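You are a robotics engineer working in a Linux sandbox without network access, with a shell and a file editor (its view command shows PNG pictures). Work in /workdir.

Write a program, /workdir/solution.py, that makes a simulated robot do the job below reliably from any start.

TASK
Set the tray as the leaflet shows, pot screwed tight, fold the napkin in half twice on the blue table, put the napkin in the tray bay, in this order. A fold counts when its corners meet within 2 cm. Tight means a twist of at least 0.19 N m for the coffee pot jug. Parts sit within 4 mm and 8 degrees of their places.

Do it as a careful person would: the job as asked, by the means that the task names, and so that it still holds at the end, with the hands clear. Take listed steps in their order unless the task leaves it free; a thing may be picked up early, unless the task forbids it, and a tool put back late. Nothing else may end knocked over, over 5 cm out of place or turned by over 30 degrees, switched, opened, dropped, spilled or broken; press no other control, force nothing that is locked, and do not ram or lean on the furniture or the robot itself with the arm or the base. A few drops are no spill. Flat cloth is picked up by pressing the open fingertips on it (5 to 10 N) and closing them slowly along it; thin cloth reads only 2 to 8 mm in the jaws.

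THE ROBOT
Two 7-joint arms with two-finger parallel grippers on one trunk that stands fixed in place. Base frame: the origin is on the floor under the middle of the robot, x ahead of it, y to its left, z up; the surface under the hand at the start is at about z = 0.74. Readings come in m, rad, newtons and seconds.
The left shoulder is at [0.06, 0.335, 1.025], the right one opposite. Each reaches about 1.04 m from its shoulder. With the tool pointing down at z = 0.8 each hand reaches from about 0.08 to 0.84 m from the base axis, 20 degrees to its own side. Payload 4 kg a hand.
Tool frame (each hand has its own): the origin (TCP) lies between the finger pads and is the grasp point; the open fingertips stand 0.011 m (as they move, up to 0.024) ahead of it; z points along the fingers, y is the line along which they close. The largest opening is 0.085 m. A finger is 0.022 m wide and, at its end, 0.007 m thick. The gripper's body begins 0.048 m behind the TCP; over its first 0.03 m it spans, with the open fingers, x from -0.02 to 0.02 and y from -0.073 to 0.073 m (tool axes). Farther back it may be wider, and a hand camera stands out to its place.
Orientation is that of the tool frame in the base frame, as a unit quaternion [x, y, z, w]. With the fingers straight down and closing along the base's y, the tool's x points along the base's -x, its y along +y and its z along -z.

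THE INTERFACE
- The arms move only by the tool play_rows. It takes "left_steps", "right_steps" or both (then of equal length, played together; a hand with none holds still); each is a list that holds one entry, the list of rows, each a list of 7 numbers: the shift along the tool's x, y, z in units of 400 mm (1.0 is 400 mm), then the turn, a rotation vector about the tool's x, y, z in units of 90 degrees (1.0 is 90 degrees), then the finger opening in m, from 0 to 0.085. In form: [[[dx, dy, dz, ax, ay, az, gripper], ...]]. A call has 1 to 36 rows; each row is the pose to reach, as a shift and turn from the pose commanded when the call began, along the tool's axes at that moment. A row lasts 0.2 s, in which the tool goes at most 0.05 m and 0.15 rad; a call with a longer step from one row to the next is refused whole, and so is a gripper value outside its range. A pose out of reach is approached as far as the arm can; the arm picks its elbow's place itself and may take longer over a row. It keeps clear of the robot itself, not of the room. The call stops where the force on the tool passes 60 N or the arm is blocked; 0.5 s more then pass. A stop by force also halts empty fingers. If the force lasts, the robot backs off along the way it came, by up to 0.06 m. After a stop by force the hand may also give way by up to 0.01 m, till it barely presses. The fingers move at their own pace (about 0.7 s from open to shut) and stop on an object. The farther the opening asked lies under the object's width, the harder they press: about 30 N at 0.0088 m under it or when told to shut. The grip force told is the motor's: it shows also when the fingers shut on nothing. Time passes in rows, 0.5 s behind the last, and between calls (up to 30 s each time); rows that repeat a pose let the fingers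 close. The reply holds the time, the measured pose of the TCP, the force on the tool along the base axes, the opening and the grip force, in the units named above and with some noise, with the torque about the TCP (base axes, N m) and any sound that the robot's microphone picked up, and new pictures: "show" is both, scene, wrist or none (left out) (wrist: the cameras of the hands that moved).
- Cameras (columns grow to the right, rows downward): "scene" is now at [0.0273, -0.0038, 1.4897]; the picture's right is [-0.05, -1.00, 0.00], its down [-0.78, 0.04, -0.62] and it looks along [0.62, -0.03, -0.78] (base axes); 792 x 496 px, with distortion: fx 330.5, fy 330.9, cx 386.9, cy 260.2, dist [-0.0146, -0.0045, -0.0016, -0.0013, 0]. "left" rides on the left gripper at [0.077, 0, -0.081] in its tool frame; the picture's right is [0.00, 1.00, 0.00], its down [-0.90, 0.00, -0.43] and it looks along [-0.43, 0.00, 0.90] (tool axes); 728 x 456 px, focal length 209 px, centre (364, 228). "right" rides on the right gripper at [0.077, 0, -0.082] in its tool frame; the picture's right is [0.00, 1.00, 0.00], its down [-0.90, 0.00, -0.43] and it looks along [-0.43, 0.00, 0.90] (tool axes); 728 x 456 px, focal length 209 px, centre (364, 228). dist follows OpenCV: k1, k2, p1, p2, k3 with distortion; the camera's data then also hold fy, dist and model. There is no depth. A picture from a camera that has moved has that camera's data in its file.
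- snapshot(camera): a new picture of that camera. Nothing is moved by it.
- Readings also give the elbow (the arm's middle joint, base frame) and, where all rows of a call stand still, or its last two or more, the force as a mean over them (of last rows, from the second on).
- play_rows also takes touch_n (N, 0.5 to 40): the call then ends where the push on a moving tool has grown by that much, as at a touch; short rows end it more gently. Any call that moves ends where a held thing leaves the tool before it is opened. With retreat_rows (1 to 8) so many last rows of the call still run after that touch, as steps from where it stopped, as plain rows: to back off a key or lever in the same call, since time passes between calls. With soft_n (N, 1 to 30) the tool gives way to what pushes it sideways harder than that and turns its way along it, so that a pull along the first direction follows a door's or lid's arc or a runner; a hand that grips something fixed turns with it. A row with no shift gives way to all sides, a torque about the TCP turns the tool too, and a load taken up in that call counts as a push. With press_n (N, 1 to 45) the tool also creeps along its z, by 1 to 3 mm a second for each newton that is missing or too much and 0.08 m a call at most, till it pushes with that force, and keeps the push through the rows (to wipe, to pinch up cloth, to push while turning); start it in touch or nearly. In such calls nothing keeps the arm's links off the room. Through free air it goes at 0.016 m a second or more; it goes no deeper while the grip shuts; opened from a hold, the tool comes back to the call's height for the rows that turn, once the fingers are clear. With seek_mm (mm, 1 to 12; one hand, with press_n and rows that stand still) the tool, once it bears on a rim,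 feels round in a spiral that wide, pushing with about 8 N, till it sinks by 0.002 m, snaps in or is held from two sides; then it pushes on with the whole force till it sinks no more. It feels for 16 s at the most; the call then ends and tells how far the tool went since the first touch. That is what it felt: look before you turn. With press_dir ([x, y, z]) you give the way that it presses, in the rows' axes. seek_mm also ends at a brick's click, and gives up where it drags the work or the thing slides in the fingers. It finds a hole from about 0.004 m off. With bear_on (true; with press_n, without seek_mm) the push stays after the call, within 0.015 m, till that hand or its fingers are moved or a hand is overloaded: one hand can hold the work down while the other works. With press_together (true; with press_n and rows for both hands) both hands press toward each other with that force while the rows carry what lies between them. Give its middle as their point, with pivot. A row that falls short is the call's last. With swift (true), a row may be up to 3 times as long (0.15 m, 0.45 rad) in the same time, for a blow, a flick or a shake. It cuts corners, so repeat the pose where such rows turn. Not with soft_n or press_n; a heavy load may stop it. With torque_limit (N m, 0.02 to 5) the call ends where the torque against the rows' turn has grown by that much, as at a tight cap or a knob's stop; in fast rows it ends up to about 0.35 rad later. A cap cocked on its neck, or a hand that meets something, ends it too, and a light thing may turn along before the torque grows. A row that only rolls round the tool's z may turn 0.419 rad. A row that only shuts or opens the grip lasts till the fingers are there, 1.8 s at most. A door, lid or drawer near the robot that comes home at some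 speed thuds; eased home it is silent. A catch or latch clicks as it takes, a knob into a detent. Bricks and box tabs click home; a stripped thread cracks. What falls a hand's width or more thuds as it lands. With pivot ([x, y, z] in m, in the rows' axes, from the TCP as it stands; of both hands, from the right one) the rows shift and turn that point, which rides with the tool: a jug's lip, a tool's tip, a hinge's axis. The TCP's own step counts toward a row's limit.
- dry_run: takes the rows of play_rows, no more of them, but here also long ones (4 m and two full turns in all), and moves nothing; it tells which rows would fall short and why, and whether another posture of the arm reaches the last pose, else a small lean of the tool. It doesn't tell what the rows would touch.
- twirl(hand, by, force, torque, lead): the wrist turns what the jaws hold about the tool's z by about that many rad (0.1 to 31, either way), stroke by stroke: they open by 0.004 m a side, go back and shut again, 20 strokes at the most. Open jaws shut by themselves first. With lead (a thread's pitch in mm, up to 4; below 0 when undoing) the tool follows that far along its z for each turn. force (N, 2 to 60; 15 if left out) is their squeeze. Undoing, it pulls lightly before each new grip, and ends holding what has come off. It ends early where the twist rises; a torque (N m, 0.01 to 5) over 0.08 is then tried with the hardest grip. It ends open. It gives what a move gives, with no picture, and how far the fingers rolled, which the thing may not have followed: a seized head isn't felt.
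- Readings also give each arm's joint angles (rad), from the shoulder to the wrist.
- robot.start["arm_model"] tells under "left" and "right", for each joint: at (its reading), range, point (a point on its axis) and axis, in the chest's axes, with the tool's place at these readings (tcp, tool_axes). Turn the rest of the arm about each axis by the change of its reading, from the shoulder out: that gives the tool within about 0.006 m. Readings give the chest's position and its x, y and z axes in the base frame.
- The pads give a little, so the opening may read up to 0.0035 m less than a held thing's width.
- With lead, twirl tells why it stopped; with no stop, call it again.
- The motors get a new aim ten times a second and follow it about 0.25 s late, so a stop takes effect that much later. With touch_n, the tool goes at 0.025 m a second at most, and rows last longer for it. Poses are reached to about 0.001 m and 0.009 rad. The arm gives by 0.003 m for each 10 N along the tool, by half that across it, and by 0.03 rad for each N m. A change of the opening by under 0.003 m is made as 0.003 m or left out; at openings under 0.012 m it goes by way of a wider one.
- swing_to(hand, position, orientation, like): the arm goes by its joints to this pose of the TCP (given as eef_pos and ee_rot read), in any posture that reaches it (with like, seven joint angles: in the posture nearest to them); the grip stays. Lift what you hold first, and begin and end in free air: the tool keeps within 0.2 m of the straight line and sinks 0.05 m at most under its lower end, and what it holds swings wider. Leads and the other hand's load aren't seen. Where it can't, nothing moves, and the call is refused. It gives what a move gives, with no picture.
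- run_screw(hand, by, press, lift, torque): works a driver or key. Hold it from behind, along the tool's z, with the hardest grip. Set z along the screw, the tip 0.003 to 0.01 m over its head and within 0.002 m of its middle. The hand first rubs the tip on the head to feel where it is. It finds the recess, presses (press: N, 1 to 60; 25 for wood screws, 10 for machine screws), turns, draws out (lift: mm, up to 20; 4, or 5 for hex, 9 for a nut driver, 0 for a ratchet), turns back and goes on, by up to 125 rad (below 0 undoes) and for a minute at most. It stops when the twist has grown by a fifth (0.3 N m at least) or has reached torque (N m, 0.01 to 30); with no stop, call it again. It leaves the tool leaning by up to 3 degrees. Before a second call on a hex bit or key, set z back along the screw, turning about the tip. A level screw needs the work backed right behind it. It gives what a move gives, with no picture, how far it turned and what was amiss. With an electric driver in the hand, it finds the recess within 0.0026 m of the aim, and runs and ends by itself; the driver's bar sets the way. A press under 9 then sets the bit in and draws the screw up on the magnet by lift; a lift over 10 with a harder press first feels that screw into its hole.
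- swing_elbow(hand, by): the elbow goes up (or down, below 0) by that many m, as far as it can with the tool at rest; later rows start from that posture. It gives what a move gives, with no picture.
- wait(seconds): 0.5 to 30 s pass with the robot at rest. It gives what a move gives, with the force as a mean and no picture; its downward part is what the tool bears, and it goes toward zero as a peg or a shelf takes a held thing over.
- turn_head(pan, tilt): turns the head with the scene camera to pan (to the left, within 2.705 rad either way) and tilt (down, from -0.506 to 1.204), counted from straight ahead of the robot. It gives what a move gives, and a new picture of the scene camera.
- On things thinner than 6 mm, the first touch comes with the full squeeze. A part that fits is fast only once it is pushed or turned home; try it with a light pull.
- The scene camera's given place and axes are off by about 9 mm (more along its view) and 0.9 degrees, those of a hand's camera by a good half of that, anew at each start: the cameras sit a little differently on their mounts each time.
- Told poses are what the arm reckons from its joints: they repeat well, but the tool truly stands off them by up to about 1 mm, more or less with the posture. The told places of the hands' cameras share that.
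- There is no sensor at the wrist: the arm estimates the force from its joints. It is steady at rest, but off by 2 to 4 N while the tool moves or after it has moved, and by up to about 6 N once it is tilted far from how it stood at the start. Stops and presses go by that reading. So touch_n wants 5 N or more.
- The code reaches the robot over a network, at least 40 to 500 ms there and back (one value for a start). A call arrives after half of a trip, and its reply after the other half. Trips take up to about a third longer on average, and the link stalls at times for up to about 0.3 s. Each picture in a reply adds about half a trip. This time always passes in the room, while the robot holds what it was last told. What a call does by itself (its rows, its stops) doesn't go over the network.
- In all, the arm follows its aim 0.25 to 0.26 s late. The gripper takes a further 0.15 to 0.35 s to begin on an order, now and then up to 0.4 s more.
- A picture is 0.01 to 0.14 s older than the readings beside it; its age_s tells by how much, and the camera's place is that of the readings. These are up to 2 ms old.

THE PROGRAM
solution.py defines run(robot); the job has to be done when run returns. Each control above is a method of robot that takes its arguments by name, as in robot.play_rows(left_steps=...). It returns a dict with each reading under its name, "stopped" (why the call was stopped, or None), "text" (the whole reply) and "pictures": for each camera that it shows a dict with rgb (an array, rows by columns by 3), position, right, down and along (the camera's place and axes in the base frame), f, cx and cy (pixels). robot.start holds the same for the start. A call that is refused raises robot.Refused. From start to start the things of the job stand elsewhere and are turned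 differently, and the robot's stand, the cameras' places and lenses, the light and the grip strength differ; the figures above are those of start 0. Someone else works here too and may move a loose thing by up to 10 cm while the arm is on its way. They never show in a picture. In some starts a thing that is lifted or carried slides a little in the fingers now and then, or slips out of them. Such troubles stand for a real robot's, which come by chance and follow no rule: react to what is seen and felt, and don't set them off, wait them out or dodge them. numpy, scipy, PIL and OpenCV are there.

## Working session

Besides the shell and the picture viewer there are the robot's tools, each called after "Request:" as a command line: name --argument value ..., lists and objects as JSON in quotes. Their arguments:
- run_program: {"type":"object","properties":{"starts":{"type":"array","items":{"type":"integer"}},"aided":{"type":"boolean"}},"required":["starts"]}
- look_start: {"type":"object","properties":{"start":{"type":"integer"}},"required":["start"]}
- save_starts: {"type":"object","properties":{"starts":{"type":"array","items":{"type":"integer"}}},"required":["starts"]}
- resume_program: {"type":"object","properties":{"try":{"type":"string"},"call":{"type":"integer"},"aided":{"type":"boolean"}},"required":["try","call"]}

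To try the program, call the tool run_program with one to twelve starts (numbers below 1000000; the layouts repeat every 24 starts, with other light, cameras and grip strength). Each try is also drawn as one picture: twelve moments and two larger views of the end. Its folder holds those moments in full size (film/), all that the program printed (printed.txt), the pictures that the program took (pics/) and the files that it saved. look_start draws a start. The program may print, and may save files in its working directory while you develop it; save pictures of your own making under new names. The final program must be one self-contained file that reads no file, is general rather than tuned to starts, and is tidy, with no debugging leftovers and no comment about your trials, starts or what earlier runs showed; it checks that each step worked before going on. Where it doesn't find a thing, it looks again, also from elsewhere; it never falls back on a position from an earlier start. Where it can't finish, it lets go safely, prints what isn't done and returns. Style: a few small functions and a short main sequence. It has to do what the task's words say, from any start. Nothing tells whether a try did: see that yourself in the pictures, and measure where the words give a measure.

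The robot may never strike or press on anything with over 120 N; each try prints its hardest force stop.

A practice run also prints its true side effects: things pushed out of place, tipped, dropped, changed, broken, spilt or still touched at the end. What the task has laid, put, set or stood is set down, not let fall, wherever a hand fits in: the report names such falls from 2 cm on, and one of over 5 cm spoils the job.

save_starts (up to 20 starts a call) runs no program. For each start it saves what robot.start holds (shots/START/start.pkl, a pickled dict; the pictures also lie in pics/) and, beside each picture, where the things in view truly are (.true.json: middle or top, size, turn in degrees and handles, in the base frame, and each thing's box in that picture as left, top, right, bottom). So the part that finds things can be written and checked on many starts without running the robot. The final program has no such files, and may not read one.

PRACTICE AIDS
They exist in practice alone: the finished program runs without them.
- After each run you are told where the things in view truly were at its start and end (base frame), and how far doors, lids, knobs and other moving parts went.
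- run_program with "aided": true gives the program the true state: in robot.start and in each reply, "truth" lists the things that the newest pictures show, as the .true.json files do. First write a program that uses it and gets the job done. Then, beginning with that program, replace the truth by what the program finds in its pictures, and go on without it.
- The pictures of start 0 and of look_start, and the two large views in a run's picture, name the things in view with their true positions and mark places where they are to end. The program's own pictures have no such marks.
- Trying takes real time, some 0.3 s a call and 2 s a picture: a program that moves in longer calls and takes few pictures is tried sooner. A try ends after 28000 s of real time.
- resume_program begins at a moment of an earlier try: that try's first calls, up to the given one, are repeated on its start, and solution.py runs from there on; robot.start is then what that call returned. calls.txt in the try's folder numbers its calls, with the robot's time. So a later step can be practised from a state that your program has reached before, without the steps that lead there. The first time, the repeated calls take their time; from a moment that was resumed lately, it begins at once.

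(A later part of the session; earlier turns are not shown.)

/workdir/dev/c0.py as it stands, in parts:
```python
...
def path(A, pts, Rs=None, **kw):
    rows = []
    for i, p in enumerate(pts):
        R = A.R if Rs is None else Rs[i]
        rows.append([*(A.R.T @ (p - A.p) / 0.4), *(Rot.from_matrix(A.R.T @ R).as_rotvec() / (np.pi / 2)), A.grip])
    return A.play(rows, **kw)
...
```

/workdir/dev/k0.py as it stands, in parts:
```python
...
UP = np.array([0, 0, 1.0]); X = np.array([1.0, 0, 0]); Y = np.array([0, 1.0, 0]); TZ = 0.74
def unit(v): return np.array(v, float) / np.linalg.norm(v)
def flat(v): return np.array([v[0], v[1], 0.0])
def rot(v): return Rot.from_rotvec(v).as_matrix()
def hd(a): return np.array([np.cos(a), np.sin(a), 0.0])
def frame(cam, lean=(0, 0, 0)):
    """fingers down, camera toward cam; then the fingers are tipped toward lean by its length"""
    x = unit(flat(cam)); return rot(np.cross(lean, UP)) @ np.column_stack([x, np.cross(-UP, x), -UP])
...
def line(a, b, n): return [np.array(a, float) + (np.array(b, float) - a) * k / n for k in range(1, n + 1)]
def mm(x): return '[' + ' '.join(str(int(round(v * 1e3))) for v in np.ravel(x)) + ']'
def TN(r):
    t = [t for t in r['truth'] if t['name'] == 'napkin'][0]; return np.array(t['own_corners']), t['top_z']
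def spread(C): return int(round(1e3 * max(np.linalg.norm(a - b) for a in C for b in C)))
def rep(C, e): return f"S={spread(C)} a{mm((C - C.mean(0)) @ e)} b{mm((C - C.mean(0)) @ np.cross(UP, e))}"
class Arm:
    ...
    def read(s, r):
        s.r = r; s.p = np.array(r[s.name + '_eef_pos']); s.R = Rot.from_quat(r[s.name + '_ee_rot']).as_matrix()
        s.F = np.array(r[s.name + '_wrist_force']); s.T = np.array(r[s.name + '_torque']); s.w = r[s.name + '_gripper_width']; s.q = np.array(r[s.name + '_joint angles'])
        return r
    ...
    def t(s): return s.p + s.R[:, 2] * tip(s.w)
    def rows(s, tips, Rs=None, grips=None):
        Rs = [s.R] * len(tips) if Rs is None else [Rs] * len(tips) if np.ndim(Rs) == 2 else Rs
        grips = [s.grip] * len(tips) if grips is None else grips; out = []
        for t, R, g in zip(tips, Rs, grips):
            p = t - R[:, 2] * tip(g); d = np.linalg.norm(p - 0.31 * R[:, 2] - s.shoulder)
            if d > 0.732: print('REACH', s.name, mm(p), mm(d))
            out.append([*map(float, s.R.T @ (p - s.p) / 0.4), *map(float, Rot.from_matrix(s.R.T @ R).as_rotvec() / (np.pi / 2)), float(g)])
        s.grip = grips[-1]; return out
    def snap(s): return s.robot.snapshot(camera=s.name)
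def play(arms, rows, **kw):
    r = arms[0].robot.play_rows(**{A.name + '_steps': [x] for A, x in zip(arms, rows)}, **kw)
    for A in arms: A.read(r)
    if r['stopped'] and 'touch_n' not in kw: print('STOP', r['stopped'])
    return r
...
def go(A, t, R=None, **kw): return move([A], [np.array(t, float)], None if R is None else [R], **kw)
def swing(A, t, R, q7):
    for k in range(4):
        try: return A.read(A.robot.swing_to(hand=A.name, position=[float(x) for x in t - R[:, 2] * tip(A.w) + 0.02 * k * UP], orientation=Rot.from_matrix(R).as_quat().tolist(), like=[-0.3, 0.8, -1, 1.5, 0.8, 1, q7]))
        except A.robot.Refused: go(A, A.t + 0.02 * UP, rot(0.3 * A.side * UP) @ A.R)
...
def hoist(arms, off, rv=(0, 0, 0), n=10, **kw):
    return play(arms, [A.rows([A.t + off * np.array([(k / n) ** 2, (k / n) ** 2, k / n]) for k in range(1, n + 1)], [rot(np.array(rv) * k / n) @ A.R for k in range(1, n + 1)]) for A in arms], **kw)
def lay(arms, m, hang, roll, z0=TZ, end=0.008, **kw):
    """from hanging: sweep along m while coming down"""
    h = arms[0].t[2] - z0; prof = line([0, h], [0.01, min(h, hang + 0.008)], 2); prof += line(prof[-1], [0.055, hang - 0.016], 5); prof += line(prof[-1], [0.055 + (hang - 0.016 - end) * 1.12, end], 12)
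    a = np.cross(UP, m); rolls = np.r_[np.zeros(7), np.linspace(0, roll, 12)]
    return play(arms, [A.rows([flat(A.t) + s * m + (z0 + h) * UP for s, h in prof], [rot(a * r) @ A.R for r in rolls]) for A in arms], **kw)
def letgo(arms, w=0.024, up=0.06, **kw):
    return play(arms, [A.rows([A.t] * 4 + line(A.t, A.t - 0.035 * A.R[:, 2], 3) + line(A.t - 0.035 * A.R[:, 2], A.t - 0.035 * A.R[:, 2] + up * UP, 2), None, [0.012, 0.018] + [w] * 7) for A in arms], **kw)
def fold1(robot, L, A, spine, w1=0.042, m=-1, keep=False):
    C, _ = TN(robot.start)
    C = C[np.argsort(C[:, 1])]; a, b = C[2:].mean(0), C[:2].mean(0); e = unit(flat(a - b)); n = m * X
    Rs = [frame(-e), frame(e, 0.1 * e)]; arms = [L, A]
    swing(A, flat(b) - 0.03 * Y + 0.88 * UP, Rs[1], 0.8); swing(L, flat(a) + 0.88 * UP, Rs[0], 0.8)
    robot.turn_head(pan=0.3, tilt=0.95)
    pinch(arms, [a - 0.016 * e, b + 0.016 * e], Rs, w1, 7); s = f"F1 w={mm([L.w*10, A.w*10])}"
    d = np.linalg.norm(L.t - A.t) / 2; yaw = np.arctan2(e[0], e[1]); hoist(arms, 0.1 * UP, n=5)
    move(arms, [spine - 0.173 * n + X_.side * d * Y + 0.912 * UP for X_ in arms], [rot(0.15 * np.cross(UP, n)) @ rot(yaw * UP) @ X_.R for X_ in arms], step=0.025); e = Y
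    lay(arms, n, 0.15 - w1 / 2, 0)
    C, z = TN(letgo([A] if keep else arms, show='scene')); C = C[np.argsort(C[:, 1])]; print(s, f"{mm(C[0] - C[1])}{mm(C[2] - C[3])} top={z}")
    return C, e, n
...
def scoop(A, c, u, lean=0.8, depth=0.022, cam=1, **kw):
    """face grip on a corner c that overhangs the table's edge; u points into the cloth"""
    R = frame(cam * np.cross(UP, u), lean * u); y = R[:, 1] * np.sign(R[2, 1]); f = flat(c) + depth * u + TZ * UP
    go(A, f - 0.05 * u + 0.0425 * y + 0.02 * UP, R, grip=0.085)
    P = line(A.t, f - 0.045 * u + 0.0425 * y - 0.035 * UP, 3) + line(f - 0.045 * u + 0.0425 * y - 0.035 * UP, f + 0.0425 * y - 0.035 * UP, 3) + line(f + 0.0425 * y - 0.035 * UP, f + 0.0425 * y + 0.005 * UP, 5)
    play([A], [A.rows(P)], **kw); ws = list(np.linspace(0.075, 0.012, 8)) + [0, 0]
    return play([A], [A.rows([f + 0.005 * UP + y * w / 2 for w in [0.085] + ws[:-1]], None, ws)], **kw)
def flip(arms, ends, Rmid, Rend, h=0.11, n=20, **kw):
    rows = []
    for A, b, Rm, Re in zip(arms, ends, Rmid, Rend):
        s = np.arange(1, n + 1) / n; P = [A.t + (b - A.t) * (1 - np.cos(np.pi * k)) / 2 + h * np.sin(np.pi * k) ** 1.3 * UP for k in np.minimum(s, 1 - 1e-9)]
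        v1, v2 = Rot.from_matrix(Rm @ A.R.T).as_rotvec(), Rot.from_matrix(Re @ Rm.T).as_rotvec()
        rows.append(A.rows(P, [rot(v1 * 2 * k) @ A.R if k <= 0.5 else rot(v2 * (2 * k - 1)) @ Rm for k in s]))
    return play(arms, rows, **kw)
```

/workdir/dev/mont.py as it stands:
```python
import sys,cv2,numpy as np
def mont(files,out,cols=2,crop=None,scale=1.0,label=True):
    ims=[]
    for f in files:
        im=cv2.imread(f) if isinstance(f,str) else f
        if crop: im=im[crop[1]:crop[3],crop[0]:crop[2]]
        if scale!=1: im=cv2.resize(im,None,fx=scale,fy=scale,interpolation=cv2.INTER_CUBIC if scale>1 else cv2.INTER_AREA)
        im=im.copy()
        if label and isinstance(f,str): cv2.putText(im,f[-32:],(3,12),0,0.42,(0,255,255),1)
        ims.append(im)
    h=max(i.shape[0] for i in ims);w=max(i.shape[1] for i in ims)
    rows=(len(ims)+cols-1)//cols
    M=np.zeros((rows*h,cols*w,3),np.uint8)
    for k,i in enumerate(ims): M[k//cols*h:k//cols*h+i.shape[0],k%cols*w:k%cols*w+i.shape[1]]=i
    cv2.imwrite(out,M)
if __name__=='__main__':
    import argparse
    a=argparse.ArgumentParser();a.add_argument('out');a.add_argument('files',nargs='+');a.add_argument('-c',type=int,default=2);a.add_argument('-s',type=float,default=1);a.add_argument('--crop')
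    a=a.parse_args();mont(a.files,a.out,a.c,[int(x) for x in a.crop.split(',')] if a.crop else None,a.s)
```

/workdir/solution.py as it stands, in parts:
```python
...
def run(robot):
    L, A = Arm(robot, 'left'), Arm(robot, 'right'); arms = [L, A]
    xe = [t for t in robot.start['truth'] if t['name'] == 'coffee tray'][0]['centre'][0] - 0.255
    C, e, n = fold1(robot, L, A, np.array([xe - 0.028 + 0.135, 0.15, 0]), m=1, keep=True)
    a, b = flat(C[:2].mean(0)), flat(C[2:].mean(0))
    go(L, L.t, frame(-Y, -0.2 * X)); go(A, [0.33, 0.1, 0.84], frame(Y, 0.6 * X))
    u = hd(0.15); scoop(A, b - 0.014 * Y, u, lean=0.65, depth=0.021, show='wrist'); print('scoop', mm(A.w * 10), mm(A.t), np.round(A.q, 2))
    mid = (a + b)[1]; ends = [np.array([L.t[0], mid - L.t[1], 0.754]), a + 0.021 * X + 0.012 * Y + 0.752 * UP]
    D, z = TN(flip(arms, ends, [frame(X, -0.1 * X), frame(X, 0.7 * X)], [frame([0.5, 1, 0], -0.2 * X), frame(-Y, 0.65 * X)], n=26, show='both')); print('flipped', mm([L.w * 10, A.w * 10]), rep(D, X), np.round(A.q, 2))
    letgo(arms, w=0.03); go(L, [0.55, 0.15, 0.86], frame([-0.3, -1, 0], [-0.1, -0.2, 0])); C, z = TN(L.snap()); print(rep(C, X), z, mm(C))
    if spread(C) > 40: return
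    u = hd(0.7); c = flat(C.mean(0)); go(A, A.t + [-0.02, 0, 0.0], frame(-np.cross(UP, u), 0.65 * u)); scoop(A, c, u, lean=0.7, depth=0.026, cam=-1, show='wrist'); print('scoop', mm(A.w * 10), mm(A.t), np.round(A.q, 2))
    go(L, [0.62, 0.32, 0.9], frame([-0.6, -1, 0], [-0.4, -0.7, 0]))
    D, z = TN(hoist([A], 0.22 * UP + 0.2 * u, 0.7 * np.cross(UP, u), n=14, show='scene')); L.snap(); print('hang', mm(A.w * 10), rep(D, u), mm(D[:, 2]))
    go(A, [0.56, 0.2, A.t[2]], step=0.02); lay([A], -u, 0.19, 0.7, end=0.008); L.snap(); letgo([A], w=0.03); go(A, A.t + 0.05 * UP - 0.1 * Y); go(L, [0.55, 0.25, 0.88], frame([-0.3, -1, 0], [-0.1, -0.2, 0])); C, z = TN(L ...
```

```bash
cd /workdir; python3 - <<'E'
s=open('dev/k0.py').read()
s=s.replace("def fold1(robot, L, A, spine, w1=0.042, m=-1, keep=False):\n    C, _ = TN(robot.start)","def fold1(robot, L, A, spine, C, w1=0.042, m=-1, keep=False):")
s=s.replace("Rs = [frame(-e), frame(e, 0.1 * e)]","Rs = [frame(-e), frame(e, 0.2 * e)]")
s=s.replace("    for A in arms: A.read(r)\n    if r['stopped'] and 'touch_n' not in kw: print('STOP', r['stopped'])",
"""    aims = [(A.p + A.R @ np.array(x[-1][:3]) * 0.4) for A, x in zip(arms, rows)]
    for A in arms: A.read(r)
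    if r['stopped'] and 'touch_n' not in kw: print('STOP', r['stopped'])
    elif 'touch_n' not in kw and 'press_n' not in kw:
        for A, p in zip(arms, aims):
            if np.linalg.norm(A.p - p) > 0.004: print('SHORT', A.name, mm(A.p - p), np.round(A.q, 2))""")
s=s.replace("    swing(A, flat(b) - 0.03 * Y + 0.88 * UP, Rs[1], 0.8); swing(L, flat(a) + 0.88 * UP, Rs[0], 0.8)","    swing(L, flat(a) + 0.88 * UP, Rs[0], 0.8); swing(A, flat(b) - 0.03 * Y - 0.02 * X + 0.88 * UP, Rs[1], 0.8)")
s=s.replace("hoist(arms, 0.1 * UP, n=5)","hoist(arms, 0.1 * UP - 0.03 * X, n=5)")
open('dev/k0.py','w').write(s)
E
cat > dev/k6.py <<'E'
def shape(C):
    C = C[np.argsort(np.arctan2(*(C - C.mean(0))[:, 1::-1].T))]
    return f"sides{mm(np.linalg.norm(C - np.roll(C, 1, 0), axis=1))} diag{mm([np.linalg.norm(C[0] - C[2]), np.linalg.norm(C[1] - C[3])])} c{mm(C.mean(0))}"
def drag(L, p, n, d, yaw):
    R = frame(n); swing(L, flat(p) + 0.82 * UP, R, 0.8); go(L, flat(p) + 0.745 * UP, R, step=0.02)
    k = 24; play([L], [[[0, 0, 0, 0, 0, 0, 0.085]] * 3], press_n=5)
    play([L], [L.rows(line(L.t, L.t + d, k), [rot(yaw * UP * j / k) @ L.R for j in range(1, k + 1)])], press_n=5)
    return TN(go(L, L.t + 0.1 * UP, show='scene'))
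def run(robot):
    L, A = Arm(robot, 'left'), Arm(robot, 'right'); arms = [L, A]
    tray = flat([t for t in robot.start['truth'] if t['name'] == 'coffee tray'][0]['centre']); xe = tray[0] - 0.255
    C, _ = TN(robot.start); C = C[np.argsort(C[:, 1])]; a, b = C[2:].mean(0), C[:2].mean(0); e = unit(flat(a - b))
    if np.linalg.norm(flat(b - A.shoulder)) > 0.72:
        C, z = drag(L, a - 0.025 * e, e, np.array([-0.11, 0.12, 0]), 0.4); print('drag', shape(C), z)
        C = C[np.argsort(C[:, 1])]; a, b = C[2:].mean(0), C[:2].mean(0); e = unit(flat(a - b))
        C, z = drag(L, b + 0.025 * e, -e, np.array([-0.0, -0.1, 0]), -0.2); print('drag', shape(C), z)
    C, e, n = fold1(robot, L, A, np.array([xe - 0.034 + 0.135, 0.2, 0]), C, m=1, keep=True)
    a, b = flat(C[:2].mean(0)), flat(C[2:].mean(0)); print('overhang', mm(xe - C[:, 0]))
    go(L, L.t, frame(-Y, -0.2 * X)); go(A, [xe - 0.07, 0.15, 0.84], frame(Y, 0.6 * X))
    u = hd(0.0); scoop(A, b - 0.014 * Y, u, lean=0.65, depth=min(0.022, xe - b[0] - 0.006), show='wrist'); print('scoop', mm(A.w * 10), mm(A.t), np.round(A.q, 2))
    off = A.t - b
    mid = (a + b)[1]; Re = rot(-0.55 * frame(-Y, 0.65 * X)[:, 2]) @ frame(-Y, 0.65 * X)
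    ends = [np.array([L.t[0], mid - L.t[1], 0.754]), a + off[0] * X - off[1] * Y + 0.756 * UP]
    D, z = TN(flip(arms, ends, [frame(X, -0.1 * X), frame(X, 0.7 * X)], [frame([0.5, 1, 0], -0.2 * X), Re], n=26, show='both')); print('flipped', mm([L.w * 10, A.w * 10]), rep(D, X), np.round(A.q, 2))
    letgo(arms, w=0.03); go(L, [xe + 0.16, 0.2, 0.86], frame([-0.3, -1, 0], [-0.1, -0.2, 0])); C, z = TN(L.snap()); print(rep(C, X), z, 'overhang', mm(xe - C[:, 0]))
    if spread(C) > 40: return
    go(L, [0.55, 0.4, 0.92], frame([-0.3, -1, 0], [-0.1, -0.5, 0]))
    u = hd(0.75); c = flat(C.mean(0)); p = c - 0.03 * u + 0.84 * UP; go(A, p, frame(X, 0.6 * X)); go(A, p, frame(np.cross(UP, u), 0.65 * u))
    scoop(A, c, u, lean=0.7, depth=min(0.027, (xe - c[0] - 0.005) / u[0] - 0.011), cam=1, show='wrist'); print('scoop', mm(A.w * 10), mm(A.t), np.round(A.q, 2))
    D, z = TN(hoist([A], 0.27 * UP + 0.12 * u, 0.28 * np.cross(UP, u), n=14, show='scene')); print('hang', mm(A.w * 10), rep(D, u), mm(D[:, 2]))
    robot.turn_head(pan=-0.45, tilt=0.9); bay = tray - 0.082 * Y; end = bay - 0.08 * u; hang = 0.19; run_ = 0.055 + (hang - 0.03) * 1.12
    go(A, [xe + 0.03, bay[1], 1.0], step=0.03); go(A, end + run_ * u + 0.97 * UP, step=0.02, show='scene')
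    lay([A], -u, hang, 0.0, z0=0.746, end=0.014, show='both'); letgo([A], w=0.03)
    C, z = TN(go(A, bay - 0.05 * X + 0.92 * UP, frame(X, 0.3 * X), grip=0.085, show='both')); print('bay', rep(C, u), z, mm(C.mean(0) - bay))
E
cat dev/k0.py dev/k6.py > solution.py; python3 -c "
import sys; sys.path.insert(0,'.'); import solution as s, numpy as np
R=s.frame(-s.Y,0.65*s.X); print(np.round(s.rot(-0.55*R[:,2])@R,2))"
```

```text
[[ 0.42 -0.68  0.61]
 [-0.85 -0.52 -0.  ]
 [ 0.32 -0.52 -0.8 ]]
```

Request:
run_program --starts '[3,5,10,18,19,27,29,43]' --aided true

```text
start 3: the program ran to its end; ended at 115 s after 32 calls; force stops 1, the hardest at 63 N; side effects: none; picture: runs/030_start3/film.png
truly, at the start (base frame, m): coffee pot boiler middle [0.829, -0.126, 0.772], turned -115.0 degrees; coffee funnel middle [0.52, -0.388, 0.779], turned -96.0 degrees; filter gasket middle [0.512, -0.458, 0.762], turned -96.0 degrees; coffee pot lid middle [0.722, -0.093, 0.757], turned -93.0 degrees; demitasse middle [0.642, -0.683, 0.762], turned 11.0 degrees; demitasse middle [0.537, -0.553, 0.762], turned 161.0 degrees; blue sugar bowl middle [0.548, -0.074, 0.758], turned -85.0 degrees; sugar bowl lid middle [0.624, -0.128, 0.755], turned -107.0 degrees; coffee pot jug middle [0.529, -0.2, 0.775], turned 96.0 degrees; napkin middle [0.678, 0.186, 0.74], its own corners [[0.57, 0.38, 0.741], [0.487, 0.089, 0.741], [0.778, 0.0, 0.741], [0.86, 0.291, 0.742]], 100% lying open; blue table top [0.815, -0.15, 0.74], turned -90.0 degrees; tray bay top [0.72, -0.482, 0.745], turned -90.0 degrees; funnel rest middle [0.516, -0.423, 0.759], turned -96.0 degrees; coffee tray middle [0.72, -0.4, 0.75], turned -90.0 degrees
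truly, at the end (base frame, m): coffee pot boiler middle [0.829, -0.126, 0.772], turned -115.0 degrees; coffee funnel middle [0.52, -0.388, 0.779], turned -96.0 degrees; filter gasket middle [0.512, -0.458, 0.762], turned -96.0 degrees; coffee pot lid middle [0.722, -0.093, 0.757], turned -93.0 degrees; demitasse middle [0.642, -0.683, 0.762], turned 11.0 degrees; demitasse middle [0.537, -0.553, 0.762], turned 161.0 degrees; blue sugar bowl middle [0.548, -0.074, 0.758], turned -85.0 degrees; sugar bowl lid middle [0.624, -0.128, 0.755], turned -107.0 degrees; coffee pot jug middle [0.529, -0.2, 0.775], turned 96.0 degrees; napkin middle [0.493, 0.118, 0.74], its own corners [[0.435, 0.039, 0.717], [0.434, 0.047, 0.714], [0.434, 0.056, 0.717], [0.489, 0.125, 0.743]], 26% lying open; blue table top [0.815, -0.15, 0.74], turned -90.0 degrees; tray bay top [0.72, -0.482, 0.745], turned -90.0 degrees; coffee tray middle [0.72, -0.4, 0.75], turned -90.0 degrees; funnel rest middle [0.516, -0.423, 0.759], turned -96.0 degrees; coffee tray leaflet middle [0.999, -0.43, 0.873], turned -102.0 degrees
SHORT left [-1 -1 -5] [-0.33  1.06 -0.91  1.03  0.78  1.35  1.41]
F1 w=[24 31] [4 -3 -3][7 -6 -1] top=0.76
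overhang [31 35 26 33]
SHORT right [4 1 4] [ 1.17  1.35 -0.45  0.64  1.18  1.22 -0.14]
scoop [24] [462 339 750] [ 1.17  1.35 -0.45  0.64  1.18  1.22 -0.14]
flipped [24 19] S=71 a[-2 -2 1 4] b[6 -8 -6 8] [ 1.45  0.88  0.52  1.9   0.92  0.24 -3.06]
S=19 a[-4 2 7 -5] b[-9 1 3 4] 0.76 overhang [32 27 22 33]
SHORT right [-2 -2 -32] [ 0.54  0.92 -0.35  2.1   2.8   0.61 -1.12]
STOP stopped in row 3 (right hand): the force on the tool passed its limit at 63 N (the readings are from after the stop); the commanded pose is now the measured one
scoop [679] [479 85 765] [ 0.56  0.84 -0.33  2.09  2.74  0.52 -1.09]
SHORT right [3 -4 -32] [ 1.01  0.71  0.54  1.04  2.69 -1.08 -1.36]
hang [0] S=105 a[-28 -24 -18 70] b[-11 -5 2 15] [717 714 717 743]
REACH right [826 -384 992] [739]
bay S=105 a[-28 -24 -18 70] b[-11 -5 2 15] 0.76 [-272 549 723]

start 5: the program crashed; ended at 43 s after 15 calls; force stops 0; side effects: cafe napkin is still touched; picture: runs/030_start5/film.png
truly, at the start (base frame, m): coffee pot boiler middle [0.7, -0.075, 0.772], turned -90.0 degrees; coffee funnel middle [0.425, -0.244, 0.779], turned -86.0 degrees; filter gasket middle [0.43, -0.314, 0.762], turned -86.0 degrees; coffee pot lid middle [0.603, -0.097, 0.757], turned -91.0 degrees; demitasse middle [0.455, -0.478, 0.762], turned -108.0 degrees; demitasse middle [0.472, -0.629, 0.762], turned 56.0 degrees; blue sugar bowl middle [0.847, -0.047, 0.758], turned 162.0 degrees; sugar bowl lid middle [0.548, -0.012, 0.755], turned -84.0 degrees; coffee pot jug middle [0.41, -0.106, 0.775], turned 100.0 degrees; napkin middle [0.571, 0.205, 0.74], its own corners [[0.374, 0.306, 0.741], [0.467, 0.019, 0.741], [0.758, 0.108, 0.741], [0.664, 0.395, 0.742]], 100% lying open; tray bay top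 [0.62, -0.432, 0.745], turned -90.0 degrees; funnel rest middle [0.427, -0.279, 0.759], turned -86.0 degrees; coffee tray middle [0.62, -0.35, 0.75], turned -90.0 degrees; coffee tray leaflet middle [0.889, -0.34, 0.873], turned -96.0 degrees
truly, at the end (base frame, m): coffee pot boiler middle [0.7, -0.075, 0.772], turned -90.0 degrees; coffee funnel middle [0.425, -0.244, 0.779], turned -86.0 degrees; filter gasket middle [0.43, -0.314, 0.762], turned -86.0 degrees; coffee pot lid middle [0.603, -0.097, 0.757], turned -91.0 degrees; demitasse middle [0.455, -0.478, 0.762], turned -108.0 degrees; demitasse middle [0.472, -0.629, 0.762], turned 56.0 degrees; blue sugar bowl middle [0.847, -0.047, 0.758], turned 162.0 degrees; sugar bowl lid middle [0.548, -0.012, 0.755], turned -84.0 degrees; coffee pot jug middle [0.41, -0.106, 0.775], turned 100.0 degrees; napkin middle [0.407, 0.201, 0.741], its own corners [[0.341, 0.362, 0.741], [0.331, 0.059, 0.732], [0.334, 0.053, 0.727], [0.349, 0.354, 0.74]], 51% lying open; tray bay top [0.62, -0.432, 0.745], turned -90.0 degrees
SHORT right [-1 -1 -6] [ 0.34  1.04 -0.62  0.93  0.36  1.21  1.09]
F1 w=[32 36] [3 -6 -4][8 -8 -1] top=0.76
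overhang [31 34 17 25]
SHORT right [-23 -87 24] [ 1.43  0.96 -0.04  1.29  0.81  0.99 -0.37]
SHORT right [-73 -88 39] [ 1.43  0.96 -0.04  1.29  0.81  0.99 -0.37]
Traceback (most recent call last):
  File "solution.py", line 121, in run
    u = hd(0.0); scoop(A, b - 0.014 * Y, u, lean=0.65, depth=min(0.022, xe - b[0] - 0.006), show='wrist'); print('scoop', mm(A.w * 10), mm(A.t), np.round(A.q, 2))
                 ~~~~~^^^^^^^^^^^^^^^^^^^^^^^^^^^^^^^^^^^^^^^^^^^^^^^^^^^^^^^^^^^^^^^^^^^^^^^^^^^^^^^^^^^
  File "solution.py", line 94, in scoop
    return play([A], [A.rows([f + 0.005 * UP + y * w / 2 for w in [0.085] + ws[:-1]], None, ws)], **kw)
  File "solution.py", line 38, in play
    r = arms[0].robot.play_rows(**{A.name + '_steps': [x] for A, x in zip(arms, rows)}, **kw)
Refused: row 1 steps farther than a row can; nothing moved

start 10: the program ran to its end; ended at 101 s after 29 calls; force stops 0; side effects: cafe napkin is still touched; picture: runs/030_start10/film.png
truly, at the start (base frame, m): coffee pot boiler middle [0.891, -0.11, 0.772], turned -92.0 degrees; coffee funnel middle [0.482, -0.268, 0.779], turned -85.0 degrees; filter gasket middle [0.488, -0.338, 0.762], turned -85.0 degrees; coffee pot lid middle [0.698, -0.054, 0.757], turned -78.0 degrees; demitasse middle [0.488, -0.432, 0.762], turned -109.0 degrees; demitasse middle [0.472, -0.583, 0.762], turned 137.0 degrees; blue sugar bowl middle [0.481, -0.033, 0.758], turned -105.0 degrees; sugar bowl lid middle [0.615, -0.082, 0.755], turned -90.0 degrees; coffee pot jug middle [0.473, -0.139, 0.775], turned -22.0 degrees; napkin middle [0.696, 0.169, 0.74], its own corners [[0.542, 0.329, 0.741], [0.537, 0.027, 0.741], [0.84, 0.015, 0.741], [0.846, 0.317, 0.742]], 100% lying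 open; blue table top [0.765, -0.1, 0.74], turned -90.0 degrees; tray bay top [0.67, -0.432, 0.745], turned -90.0 degrees; funnel rest middle [0.485, -0.303, 0.759], turned -85.0 degrees; coffee tray middle [0.67, -0.35, 0.75], turned -90.0 degrees
truly, at the end (base frame, m): coffee pot boiler middle [0.891, -0.11, 0.772], turned -92.0 degrees; coffee funnel middle [0.482, -0.268, 0.779], turned -85.0 degrees; filter gasket middle [0.488, -0.338, 0.762], turned -85.0 degrees; coffee pot lid middle [0.698, -0.054, 0.757], turned -78.0 degrees; demitasse middle [0.488, -0.432, 0.762], turned -109.0 degrees; demitasse middle [0.472, -0.583, 0.762], turned 137.0 degrees; blue sugar bowl middle [0.481, -0.033, 0.758], turned -105.0 degrees; sugar bowl lid middle [0.615, -0.082, 0.755], turned -90.0 degrees; coffee pot jug middle [0.473, -0.139, 0.775], turned -22.0 degrees; napkin middle [0.446, 0.118, 0.744], its own corners [[0.38, 0.052, 0.777], [0.377, 0.053, 0.732], [0.383, 0.05, 0.731], [0.384, 0.058, 0.766]], 26% lying open; blue table top [0.765, -0.1, 0.74], turned -90.0 degrees; tray bay top [0.67, -0.432, 0.745], turned -90.0 degrees; funnel rest middle [0.485, -0.303, 0.759], turned -85.0 degrees
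drag sides[303 303 302 302] diag[424 432] c[632 302 741] 0.742
SHORT left [-1 0 -5] [ 0.19  1.1  -0.59  0.8   0.54  1.35  0.78]
drag sides[303 302 303 302] diag[423 432] c[657 209 741] 0.742
SHORT left [-1 0 -6] [-0.41  0.86 -0.75  1.4   0.61  1.13  0.97]
SHORT right [-1 -1 -5] [ 0.49  1.14 -0.12  0.56 -0.08  1.38  1.23]
F1 w=[22 30] [7 -8 -4][5 -9 -1] top=0.76
overhang [27 34 28 33]
scoop [19] [408 337 746] [1.47 1.28 0.36 0.78 0.35 1.   0.01]
flipped [22 19] S=51 a[4 -9 -2 8] b[1 -2 -5 6] [ 1.64  0.9   0.63  1.97  0.72  0.21 -2.98]
SHORT left [-5 0 -83] [ 0.41  0.93 -0.11  1.29 -0.    1.11 -1.59]
SHORT right [19 1 -86] [ 1.64  0.89  0.62  1.97  0.71  0.22 -2.97]
S=46 a[-1 -4 2 3] b[-1 0 -3 5] 0.777 overhang [35 38 32 31]

start 18: the program ran to its end; ended at 94 s after 29 calls; force stops 0; side effects: none; picture: runs/030_start18/film.png
truly, at the start (base frame, m): coffee pot boiler middle [0.805, -0.078, 0.772], turned -114.0 degrees; coffee funnel middle [0.531, -0.25, 0.779], turned -102.0 degrees; filter gasket middle [0.516, -0.319, 0.762], turned -102.0 degrees; coffee pot lid middle [0.7, -0.08, 0.757], turned -90.0 degrees; demitasse middle [0.554, -0.439, 0.762], turned 45.0 degrees; demitasse middle [0.651, -0.594, 0.762], turned 28.0 degrees; blue sugar bowl middle [0.525, -0.021, 0.758], turned -159.0 degrees; sugar bowl lid middle [0.624, -0.097, 0.755], turned -89.0 degrees; coffee pot jug middle [0.518, -0.13, 0.775], turned -11.0 degrees; napkin middle [0.686, 0.198, 0.74], its own corners [[0.523, 0.349, 0.741], [0.535, 0.047, 0.741], [0.839, 0.053, 0.741], [0.827, 0.355, 0.742]], 100% lying open; blue table top [0.815, -0.1, 0.74], turned -90.0 degrees; tray bay top [0.72, -0.432, 0.745], turned -90.0 degrees; funnel rest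 middle [0.524, -0.284, 0.759], turned -102.0 degrees; coffee tray middle [0.72, -0.35, 0.75], turned -90.0 degrees
truly, at the end (base frame, m): coffee pot boiler middle [0.805, -0.078, 0.772], turned -114.0 degrees; coffee funnel middle [0.531, -0.25, 0.779], turned -102.0 degrees; filter gasket middle [0.516, -0.319, 0.762], turned -102.0 degrees; coffee pot lid middle [0.7, -0.08, 0.757], turned -90.0 degrees; demitasse middle [0.554, -0.439, 0.762], turned 45.0 degrees; demitasse middle [0.651, -0.594, 0.762], turned 28.0 degrees; blue sugar bowl middle [0.525, -0.021, 0.758], turned -159.0 degrees; sugar bowl lid middle [0.624, -0.097, 0.755], turned -89.0 degrees; coffee pot jug middle [0.518, -0.13, 0.775], turned -11.0 degrees; napkin middle [0.652, 0.24, 0.74], its own corners [[0.462, 0.355, 0.741], [0.535, 0.061, 0.741], [0.83, 0.128, 0.741], [0.758, 0.422, 0.742]], 100% lying open; blue table top [0.815, -0.1, 0.74], turned -90.0 degrees; tray bay top [0.72, -0.432, 0.745], turned -90.0 degrees; funnel rest middle [0.524, -0.284, 0.759], turned -102.0 degrees
drag sides[301 304 303 301] diag[424 430] c[622 332 738] 0.743
SHORT left [-1 -1 -5] [ 0.12  1.06 -0.59  0.89  0.53  1.31  0.76]
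drag sides[302 301 303 303] diag[423 432] c[647 242 741] 0.742
REACH right [675 91 834] [737]
REACH right [680 106 801] [745]
SHORT right [-3 -7 11] [ 0.53  1.43  0.12  0.03 -0.31  1.61  1.27]
REACH right [678 102 798] [741]
REACH right [679 104 783] [741]
REACH right [680 106 769] [742]
REACH right [680 106 767] [742]
REACH right [680 106 766] [742]
REACH right [677 105 789] [739]
REACH right [673 105 809] [738]
REACH right [667 105 829] [735]
F1 w=[425 425] [-294 -66 0][-295 -67 -1] top=0.742
overhang [-71 -365 2 -293]
REACH right [436 374 795] [734]
REACH right [437 375 777] [736]
REACH right [439 375 758] [737]
REACH right [441 375 740] [738]
REACH right [456 375 740] [742]
REACH right [471 375 740] [746]
REACH right [486 375 740] [751]
REACH right [486 375 748] [751]
REACH right [486 375 756] [750]
REACH right [486 375 764] [750]
REACH right [486 375 772] [750]
REACH right [486 375 780] [750]
SHORT right [-23 -2 -41] [1.28 1.6  0.55 0.03 0.08 1.34 0.21]
REACH right [484 374 782] [747]
REACH right [478 374 782] [745]
REACH right [474 374 781] [743]
REACH right [469 374 779] [742]
REACH right [465 374 777] [741]
REACH right [461 374 775] [739]
REACH right [457 374 773] [738]
REACH right [453 374 771] [737]
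REACH right [449 374 768] [736]
REACH right [445 374 764] [735]
SHORT right [33 -2 8] [ 1.27  1.56  0.75  0.04 -0.13  1.35  0.26]
scoop [755] [486 372 760] [ 1.27  1.56  0.75  0.04 -0.13  1.35  0.26]
REACH right [472 371 786] [737]
REACH right [472 368 796] [733]
flipped [0 0] S=432 a[-184 -111 183 111] b[113 -180 -114 180] [ 1.49  1.16  0.96  1.57 -0.78  0.39 -1.46]
S=432 a[-184 -111 184 112] b[113 -180 -113 180] 0.742 overhang [3 -70 -365 -293]

start 19: the program ran to its end; ended at 112 s after 32 calls; force stops 0; side effects: none; picture: runs/030_start19/film.png
truly, at the start (base frame, m): coffee pot boiler middle [0.836, -0.073, 0.772], turned -102.0 degrees; coffee funnel middle [0.496, -0.315, 0.779], turned -97.0 degrees; filter gasket middle [0.487, -0.384, 0.762], turned -97.0 degrees; coffee pot lid middle [0.714, -0.078, 0.757], turned -68.0 degrees; demitasse middle [0.477, -0.476, 0.762], turned 150.0 degrees; demitasse middle [0.616, -0.626, 0.762], turned 51.0 degrees; blue sugar bowl middle [0.471, -0.034, 0.758], turned -80.0 degrees; sugar bowl lid middle [0.579, -0.07, 0.755], turned -172.0 degrees; coffee pot jug middle [0.487, -0.141, 0.775], turned 89.0 degrees; napkin middle [0.606, 0.219, 0.74], its own corners [[0.447, 0.374, 0.741], [0.452, 0.071, 0.741], [0.755, 0.07, 0.741], [0.751, 0.372, 0.742]], 100% lying open; blue table top [0.765, -0.1, 0.74], turned -90.0 degrees; tray bay top [0.67, -0.432, 0.745], turned -90.0 degrees; funnel rest middle [0.491, -0.35, 0.759], turned -97.0 degrees; coffee tray middle [0.67, -0.35, 0.75], turned -90.0 degrees
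truly, at the end (base frame, m): coffee pot boiler middle [0.836, -0.073, 0.772], turned -102.0 degrees; coffee funnel middle [0.496, -0.315, 0.779], turned -97.0 degrees; filter gasket middle [0.487, -0.384, 0.762], turned -97.0 degrees; coffee pot lid middle [0.714, -0.078, 0.757], turned -68.0 degrees; demitasse middle [0.477, -0.476, 0.762], turned 150.0 degrees; demitasse middle [0.616, -0.626, 0.762], turned 51.0 degrees; blue sugar bowl middle [0.471, -0.034, 0.758], turned -80.0 degrees; sugar bowl lid middle [0.579, -0.07, 0.755], turned -172.0 degrees; coffee pot jug middle [0.487, -0.141, 0.775], turned 89.0 degrees; napkin middle [0.654, -0.448, 0.752], its own corners [[0.575, -0.512, 0.747], [0.583, -0.504, 0.748], [0.583, -0.504, 0.747], [0.582, -0.515, 0.749]], 24% lying open; blue table top [0.765, -0.1, 0.74], turned -90.0 degrees; tray bay top [0.67, -0.432, 0.745], turned -90.0 degrees; coffee tray middle [0.67, -0.35, 0.75], turned -90.0 degrees; funnel rest middle [0.491, -0.35, 0.759], turned -97.0 degrees
SHORT left [-2 0 -5] [-0.54  0.85 -0.88  1.53  0.7   1.1   1.06]
SHORT right [0 -1 -5] [ 0.22  1.14 -1.07  1.03  0.83  1.24  0.52]
F1 w=[24 19] [3 -6 -4][7 -7 -1] top=0.76
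overhang [29 32 26 33]
SHORT right [5 1 4] [ 1.19  1.35 -0.59  0.71  1.31  1.3  -0.25]
scoop [19] [413 339 750] [ 1.19  1.35 -0.59  0.71  1.31  1.3  -0.25]
flipped [24 19] S=54 a[2 -7 -4 8] b[7 -6 -9 8] [ 1.6   0.89  0.59  1.97  0.82  0.22 -3.06]
S=31 a[-10 5 7 -1] b[-4 5 2 -5] 0.767 overhang [49 34 32 40]
scoop [43] [397 66 748] [ 0.77  0.83 -0.23  2.32  2.78  0.75 -1.33]
SHORT right [1 0 -5] [ 1.28  0.55  0.71  1.34  2.7  -0.96 -1.37]
hang [41] S=18 a[-4 2 3 -1] b[2 3 -1 -4] [1051 1039 1035 1051]
bay S=11 a[-6 5 5 -3] b[2 2 2 -5] 0.769 [-89 -77 748]

start 27: the program ran to its end; ended at 78 s after 19 calls; force stops 0; side effects: none; picture: runs/030_start27/film.png
truly, at the start (base frame, m): coffee pot boiler middle [0.829, -0.126, 0.772], turned -115.0 degrees; coffee funnel middle [0.52, -0.388, 0.779], turned -96.0 degrees; filter gasket middle [0.512, -0.458, 0.762], turned -96.0 degrees; coffee pot lid middle [0.722, -0.093, 0.757], turned -93.0 degrees; demitasse middle [0.642, -0.683, 0.762], turned 11.0 degrees; demitasse middle [0.537, -0.553, 0.762], turned 161.0 degrees; blue sugar bowl middle [0.548, -0.074, 0.758], turned -85.0 degrees; sugar bowl lid middle [0.624, -0.128, 0.755], turned -107.0 degrees; coffee pot jug middle [0.529, -0.2, 0.775], turned 96.0 degrees; napkin middle [0.678, 0.186, 0.74], its own corners [[0.57, 0.38, 0.741], [0.487, 0.089, 0.741], [0.778, 0.0, 0.741], [0.86, 0.291, 0.742]], 100% lying open; blue table top [0.815, -0.15, 0.74], turned -90.0 degrees; tray bay top [0.72, -0.482, 0.745], turned -90.0 degrees; funnel rest middle [0.516, -0.423, 0.759], turned -96.0 degrees; coffee tray middle [0.72, -0.4, 0.75], turned -90.0 degrees
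truly, at the end (base frame, m): coffee pot boiler middle [0.829, -0.126, 0.772], turned -115.0 degrees; coffee pot lid middle [0.722, -0.093, 0.757], turned -93.0 degrees; blue sugar bowl middle [0.548, -0.074, 0.758], turned -85.0 degrees; sugar bowl lid middle [0.624, -0.128, 0.755], turned -107.0 degrees; coffee pot jug middle [0.529, -0.2, 0.775], turned 96.0 degrees; napkin middle [0.511, 0.104, 0.745], its own corners [[0.426, 0.036, 0.745], [0.426, 0.071, 0.733], [0.428, 0.066, 0.73], [0.444, 0.034, 0.751]], 27% lying open; blue table top [0.815, -0.15, 0.74], turned -90.0 degrees
SHORT left [0 1 -5] [-0.33  1.08 -0.92  1.02  0.8   1.37  1.41]
F1 w=[21 21] [4 -6 -4][7 -6 -1] top=0.762
overhang [30 34 26 33]
SHORT right [4 0 3] [ 1.17  1.35 -0.45  0.63  1.17  1.23 -0.13]
scoop [21] [461 338 749] [ 1.17  1.35 -0.45  0.63  1.17  1.23 -0.13]
SHORT left [-4 -2 0] [ 0.33  1.04 -0.23  1.08  0.11  1.22 -1.62]
flipped [21 21] S=50 a[5 -9 -8 11] b[-4 5 1 -2] [ 1.46  0.89  0.53  1.9   0.93  0.24 -3.07]
SHORT left [4 2 1] [ 0.33  0.95 -0.23  0.96  0.09  1.43 -1.61]
SHORT right [-3 -1 -4] [ 1.52  0.68  0.56  1.9   0.6   0.4  -2.67]
S=45 a[-5 -5 -3 13] b[-16 19 14 -18] 0.769 overhang [39 39 37 21]

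start 29: the program crashed; ended at 41 s after 15 calls; force stops 0; side effects: cafe napkin is still touched; picture: runs/030_start29/film.png
truly, at the start (base frame, m): coffee pot boiler middle [0.7, -0.075, 0.772], turned -90.0 degrees; coffee funnel middle [0.425, -0.244, 0.779], turned -86.0 degrees; filter gasket middle [0.43, -0.314, 0.762], turned -86.0 degrees; coffee pot lid middle [0.603, -0.097, 0.757], turned -91.0 degrees; demitasse middle [0.455, -0.478, 0.762], turned -108.0 degrees; demitasse middle [0.472, -0.63, 0.762], turned 56.0 degrees; blue sugar bowl middle [0.847, -0.047, 0.758], turned 162.0 degrees; sugar bowl lid middle [0.548, -0.012, 0.755], turned -84.0 degrees; coffee pot jug middle [0.41, -0.106, 0.775], turned 100.0 degrees; napkin middle [0.571, 0.205, 0.74], its own corners [[0.374, 0.306, 0.741], [0.467, 0.019, 0.741], [0.758, 0.107, 0.741], [0.664, 0.394, 0.742]], 100% lying open; tray bay top [0.62, -0.432, 0.745], turned -90.0 degrees; funnel rest middle [0.427, -0.279, 0.759], turned -86.0 degrees; coffee tray middle [0.62, -0.35, 0.75], turned -90.0 degrees
truly, at the end (base frame, m): coffee pot boiler middle [0.7, -0.075, 0.772], turned -90.0 degrees; coffee funnel middle [0.425, -0.244, 0.779], turned -86.0 degrees; filter gasket middle [0.43, -0.314, 0.762], turned -86.0 degrees; coffee pot lid middle [0.603, -0.097, 0.757], turned -91.0 degrees; demitasse middle [0.455, -0.478, 0.762], turned -108.0 degrees; demitasse middle [0.472, -0.63, 0.762], turned 56.0 degrees; blue sugar bowl middle [0.847, -0.047, 0.758], turned 162.0 degrees; sugar bowl lid middle [0.548, -0.012, 0.755], turned -84.0 degrees; coffee pot jug middle [0.41, -0.106, 0.775], turned 100.0 degrees; napkin middle [0.404, 0.199,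 0.741], its own corners [[0.333, 0.356, 0.733], [0.332, 0.054, 0.732], [0.336, 0.049, 0.727], [0.338, 0.35, 0.733]], 50% lying open; tray bay top [0.62, -0.432, 0.745], turned -90.0 degrees
SHORT right [0 -1 -7] [ 0.34  1.04 -0.64  0.94  0.37  1.21  1.09]
F1 w=[25 21] [3 -5 -5][6 -6 -1] top=0.76
overhang [30 33 27 33]
SHORT right [-20 -86 24] [ 1.42  0.96 -0.04  1.29  0.81  0.99 -0.37]
SHORT right [-70 -86 39] [ 1.42  0.96 -0.04  1.29  0.81  0.99 -0.37]
Traceback (most recent call last):
  File "solution.py", line 121, in run
    u = hd(0.0); scoop(A, b - 0.014 * Y, u, lean=0.65, depth=min(0.022, xe - b[0] - 0.006), show='wrist'); print('scoop', mm(A.w * 10), mm(A.t), np.round(A.q, 2))
                 ~~~~~^^^^^^^^^^^^^^^^^^^^^^^^^^^^^^^^^^^^^^^^^^^^^^^^^^^^^^^^^^^^^^^^^^^^^^^^^^^^^^^^^^^
  File "solution.py", line 94, in scoop
    return play([A], [A.rows([f + 0.005 * UP + y * w / 2 for w in [0.085] + ws[:-1]], None, ws)], **kw)
  File "solution.py", line 38, in play
    r = arms[0].robot.play_rows(**{A.name + '_steps': [x] for A, x in zip(arms, rows)}, **kw)
Refused: row 1 steps farther than a row can; nothing moved

start 43: the program ran to its end; ended at 72 s after 19 calls; force stops 0; side effects: none; picture: runs/030_start43/film.png
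truly, at the start (base frame, m): coffee pot boiler middle [0.836, -0.073, 0.772], turned -102.0 degrees; coffee funnel middle [0.496, -0.315, 0.779], turned -97.0 degrees; filter gasket middle [0.487, -0.384, 0.762], turned -97.0 degrees; coffee pot lid middle [0.714, -0.078, 0.757], turned -68.0 degrees; demitasse middle [0.477, -0.476, 0.762], turned 150.0 degrees; demitasse middle [0.616, -0.626, 0.762], turned 51.0 degrees; blue sugar bowl middle [0.471, -0.034, 0.758], turned -80.0 degrees; sugar bowl lid middle [0.579, -0.07, 0.755], turned -172.0 degrees; coffee pot jug middle [0.487, -0.141, 0.775], turned 89.0 degrees; napkin middle [0.606, 0.219, 0.74], its own corners [[0.447, 0.374, 0.741], [0.452, 0.071, 0.741], [0.755, 0.07, 0.741], [0.751, 0.372, 0.742]], 100% lying open; blue table top [0.765, -0.1, 0.74], turned -90.0 degrees; tray bay top [0.67, -0.432, 0.745], turned -90.0 degrees; funnel rest middle [0.491, -0.35, 0.759], turned -97.0 degrees; coffee tray middle [0.67, -0.35, 0.75], turned -90.0 degrees
truly, at the end (base frame, m): coffee pot boiler middle [0.836, -0.073, 0.772], turned -102.0 degrees; coffee funnel middle [0.496, -0.315, 0.779], turned -97.0 degrees; filter gasket middle [0.487, -0.384, 0.762], turned -97.0 degrees; coffee pot lid middle [0.714, -0.078, 0.757], turned -68.0 degrees; demitasse middle [0.477, -0.476, 0.762], turned 150.0 degrees; demitasse middle [0.616, -0.626, 0.762], turned 51.0 degrees; blue sugar bowl middle [0.471, -0.034, 0.758], turned -80.0 degrees; sugar bowl lid middle [0.579, -0.07, 0.755], turned -172.0 degrees; coffee pot jug middle [0.487, -0.141, 0.775], turned 89.0 degrees; napkin middle [0.458, 0.101, 0.747], its own corners [[0.378, 0.026, 0.731], [0.375, 0.074, 0.73], [0.376, 0.07, 0.726],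 [0.385, 0.053, 0.757]], 25% lying open; blue table top [0.765, -0.1, 0.74], turned -90.0 degrees; tray bay top [0.67, -0.432, 0.745], turned -90.0 degrees; funnel rest middle [0.491, -0.35, 0.759], turned -97.0 degrees
F1 w=[20 24] [3 -5 -4][8 -5 -1] top=0.761
overhang [30 33 24 32]
SHORT right [3 0 3] [ 1.19  1.35 -0.58  0.71  1.3   1.29 -0.24]
scoop [20] [412 341 749] [ 1.19  1.35 -0.58  0.71  1.3   1.29 -0.24]
SHORT left [-6 -1 -2] [ 0.35  0.95 -0.21  1.31  0.08  1.1  -1.64]
flipped [20 20] S=49 a[4 -8 -8 12] b[-1 3 -1 -2] [ 1.6   0.88  0.58  1.96  0.84  0.25 -3.09]
SHORT left [4 1 2] [ 0.34  0.83 -0.21  1.21  0.06  1.3  -1.63]
S=48 a[-1 -4 -3 7] b[-30 18 14 -3] 0.773 overhang [37 40 39 30]
```

```bash
cd /workdir; ls runs/030_start27/pics/*.png runs/030_start27/film; cat runs/030_start27/calls.txt | cut -c1-150; python3 dev/mont.py v/a.png $(for s in 27 43 19 3; do ls runs/030_start$s/pics/*left.png | sed -n '2,3p'; done) -c 2 -s 1
```

```text
runs/030_start27/pics/000_left.png
runs/030_start27/pics/000_right.png
runs/030_start27/pics/000_scene.png
runs/030_start27/pics/004_scene.png
runs/030_start27/pics/013_scene.png
runs/030_start27/pics/017_right.png
runs/030_start27/pics/019_right.png
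runs/030_start27/pics/020_left.png
runs/030_start27/pics/020_right.png
runs/030_start27/pics/020_scene.png
runs/030_start27/pics/024_left.png

runs/030_start27/film:
00_0s.png
01_12s.png
02_14s.png
03_14s.png
04_40s.png
05_49s.png
06_53s.png
07_60s.png
08_68s.png
09_68s.png
10_78s.png
11_78s.png
1 3.5 s swing_to
2 12.4 s swing_to
3 13.6 s turn_head
4 15.3 s play_rows
5 16.9 s play_rows
6 40.4 s play_rows
7 42.0 s play_rows
8 44.9 s play_rows
9 49.3 s play_rows
10 52.6 s play_rows
11 53.4 s play_rows
12 55.3 s play_rows
13 57.1 s play_rows
14 59.9 s play_rows
15 62.4 s play_rows
16 68.4 s play_rows
17 72.8 s play_rows
18 78.3 s play_rows
19 78.3 s snapshot
```

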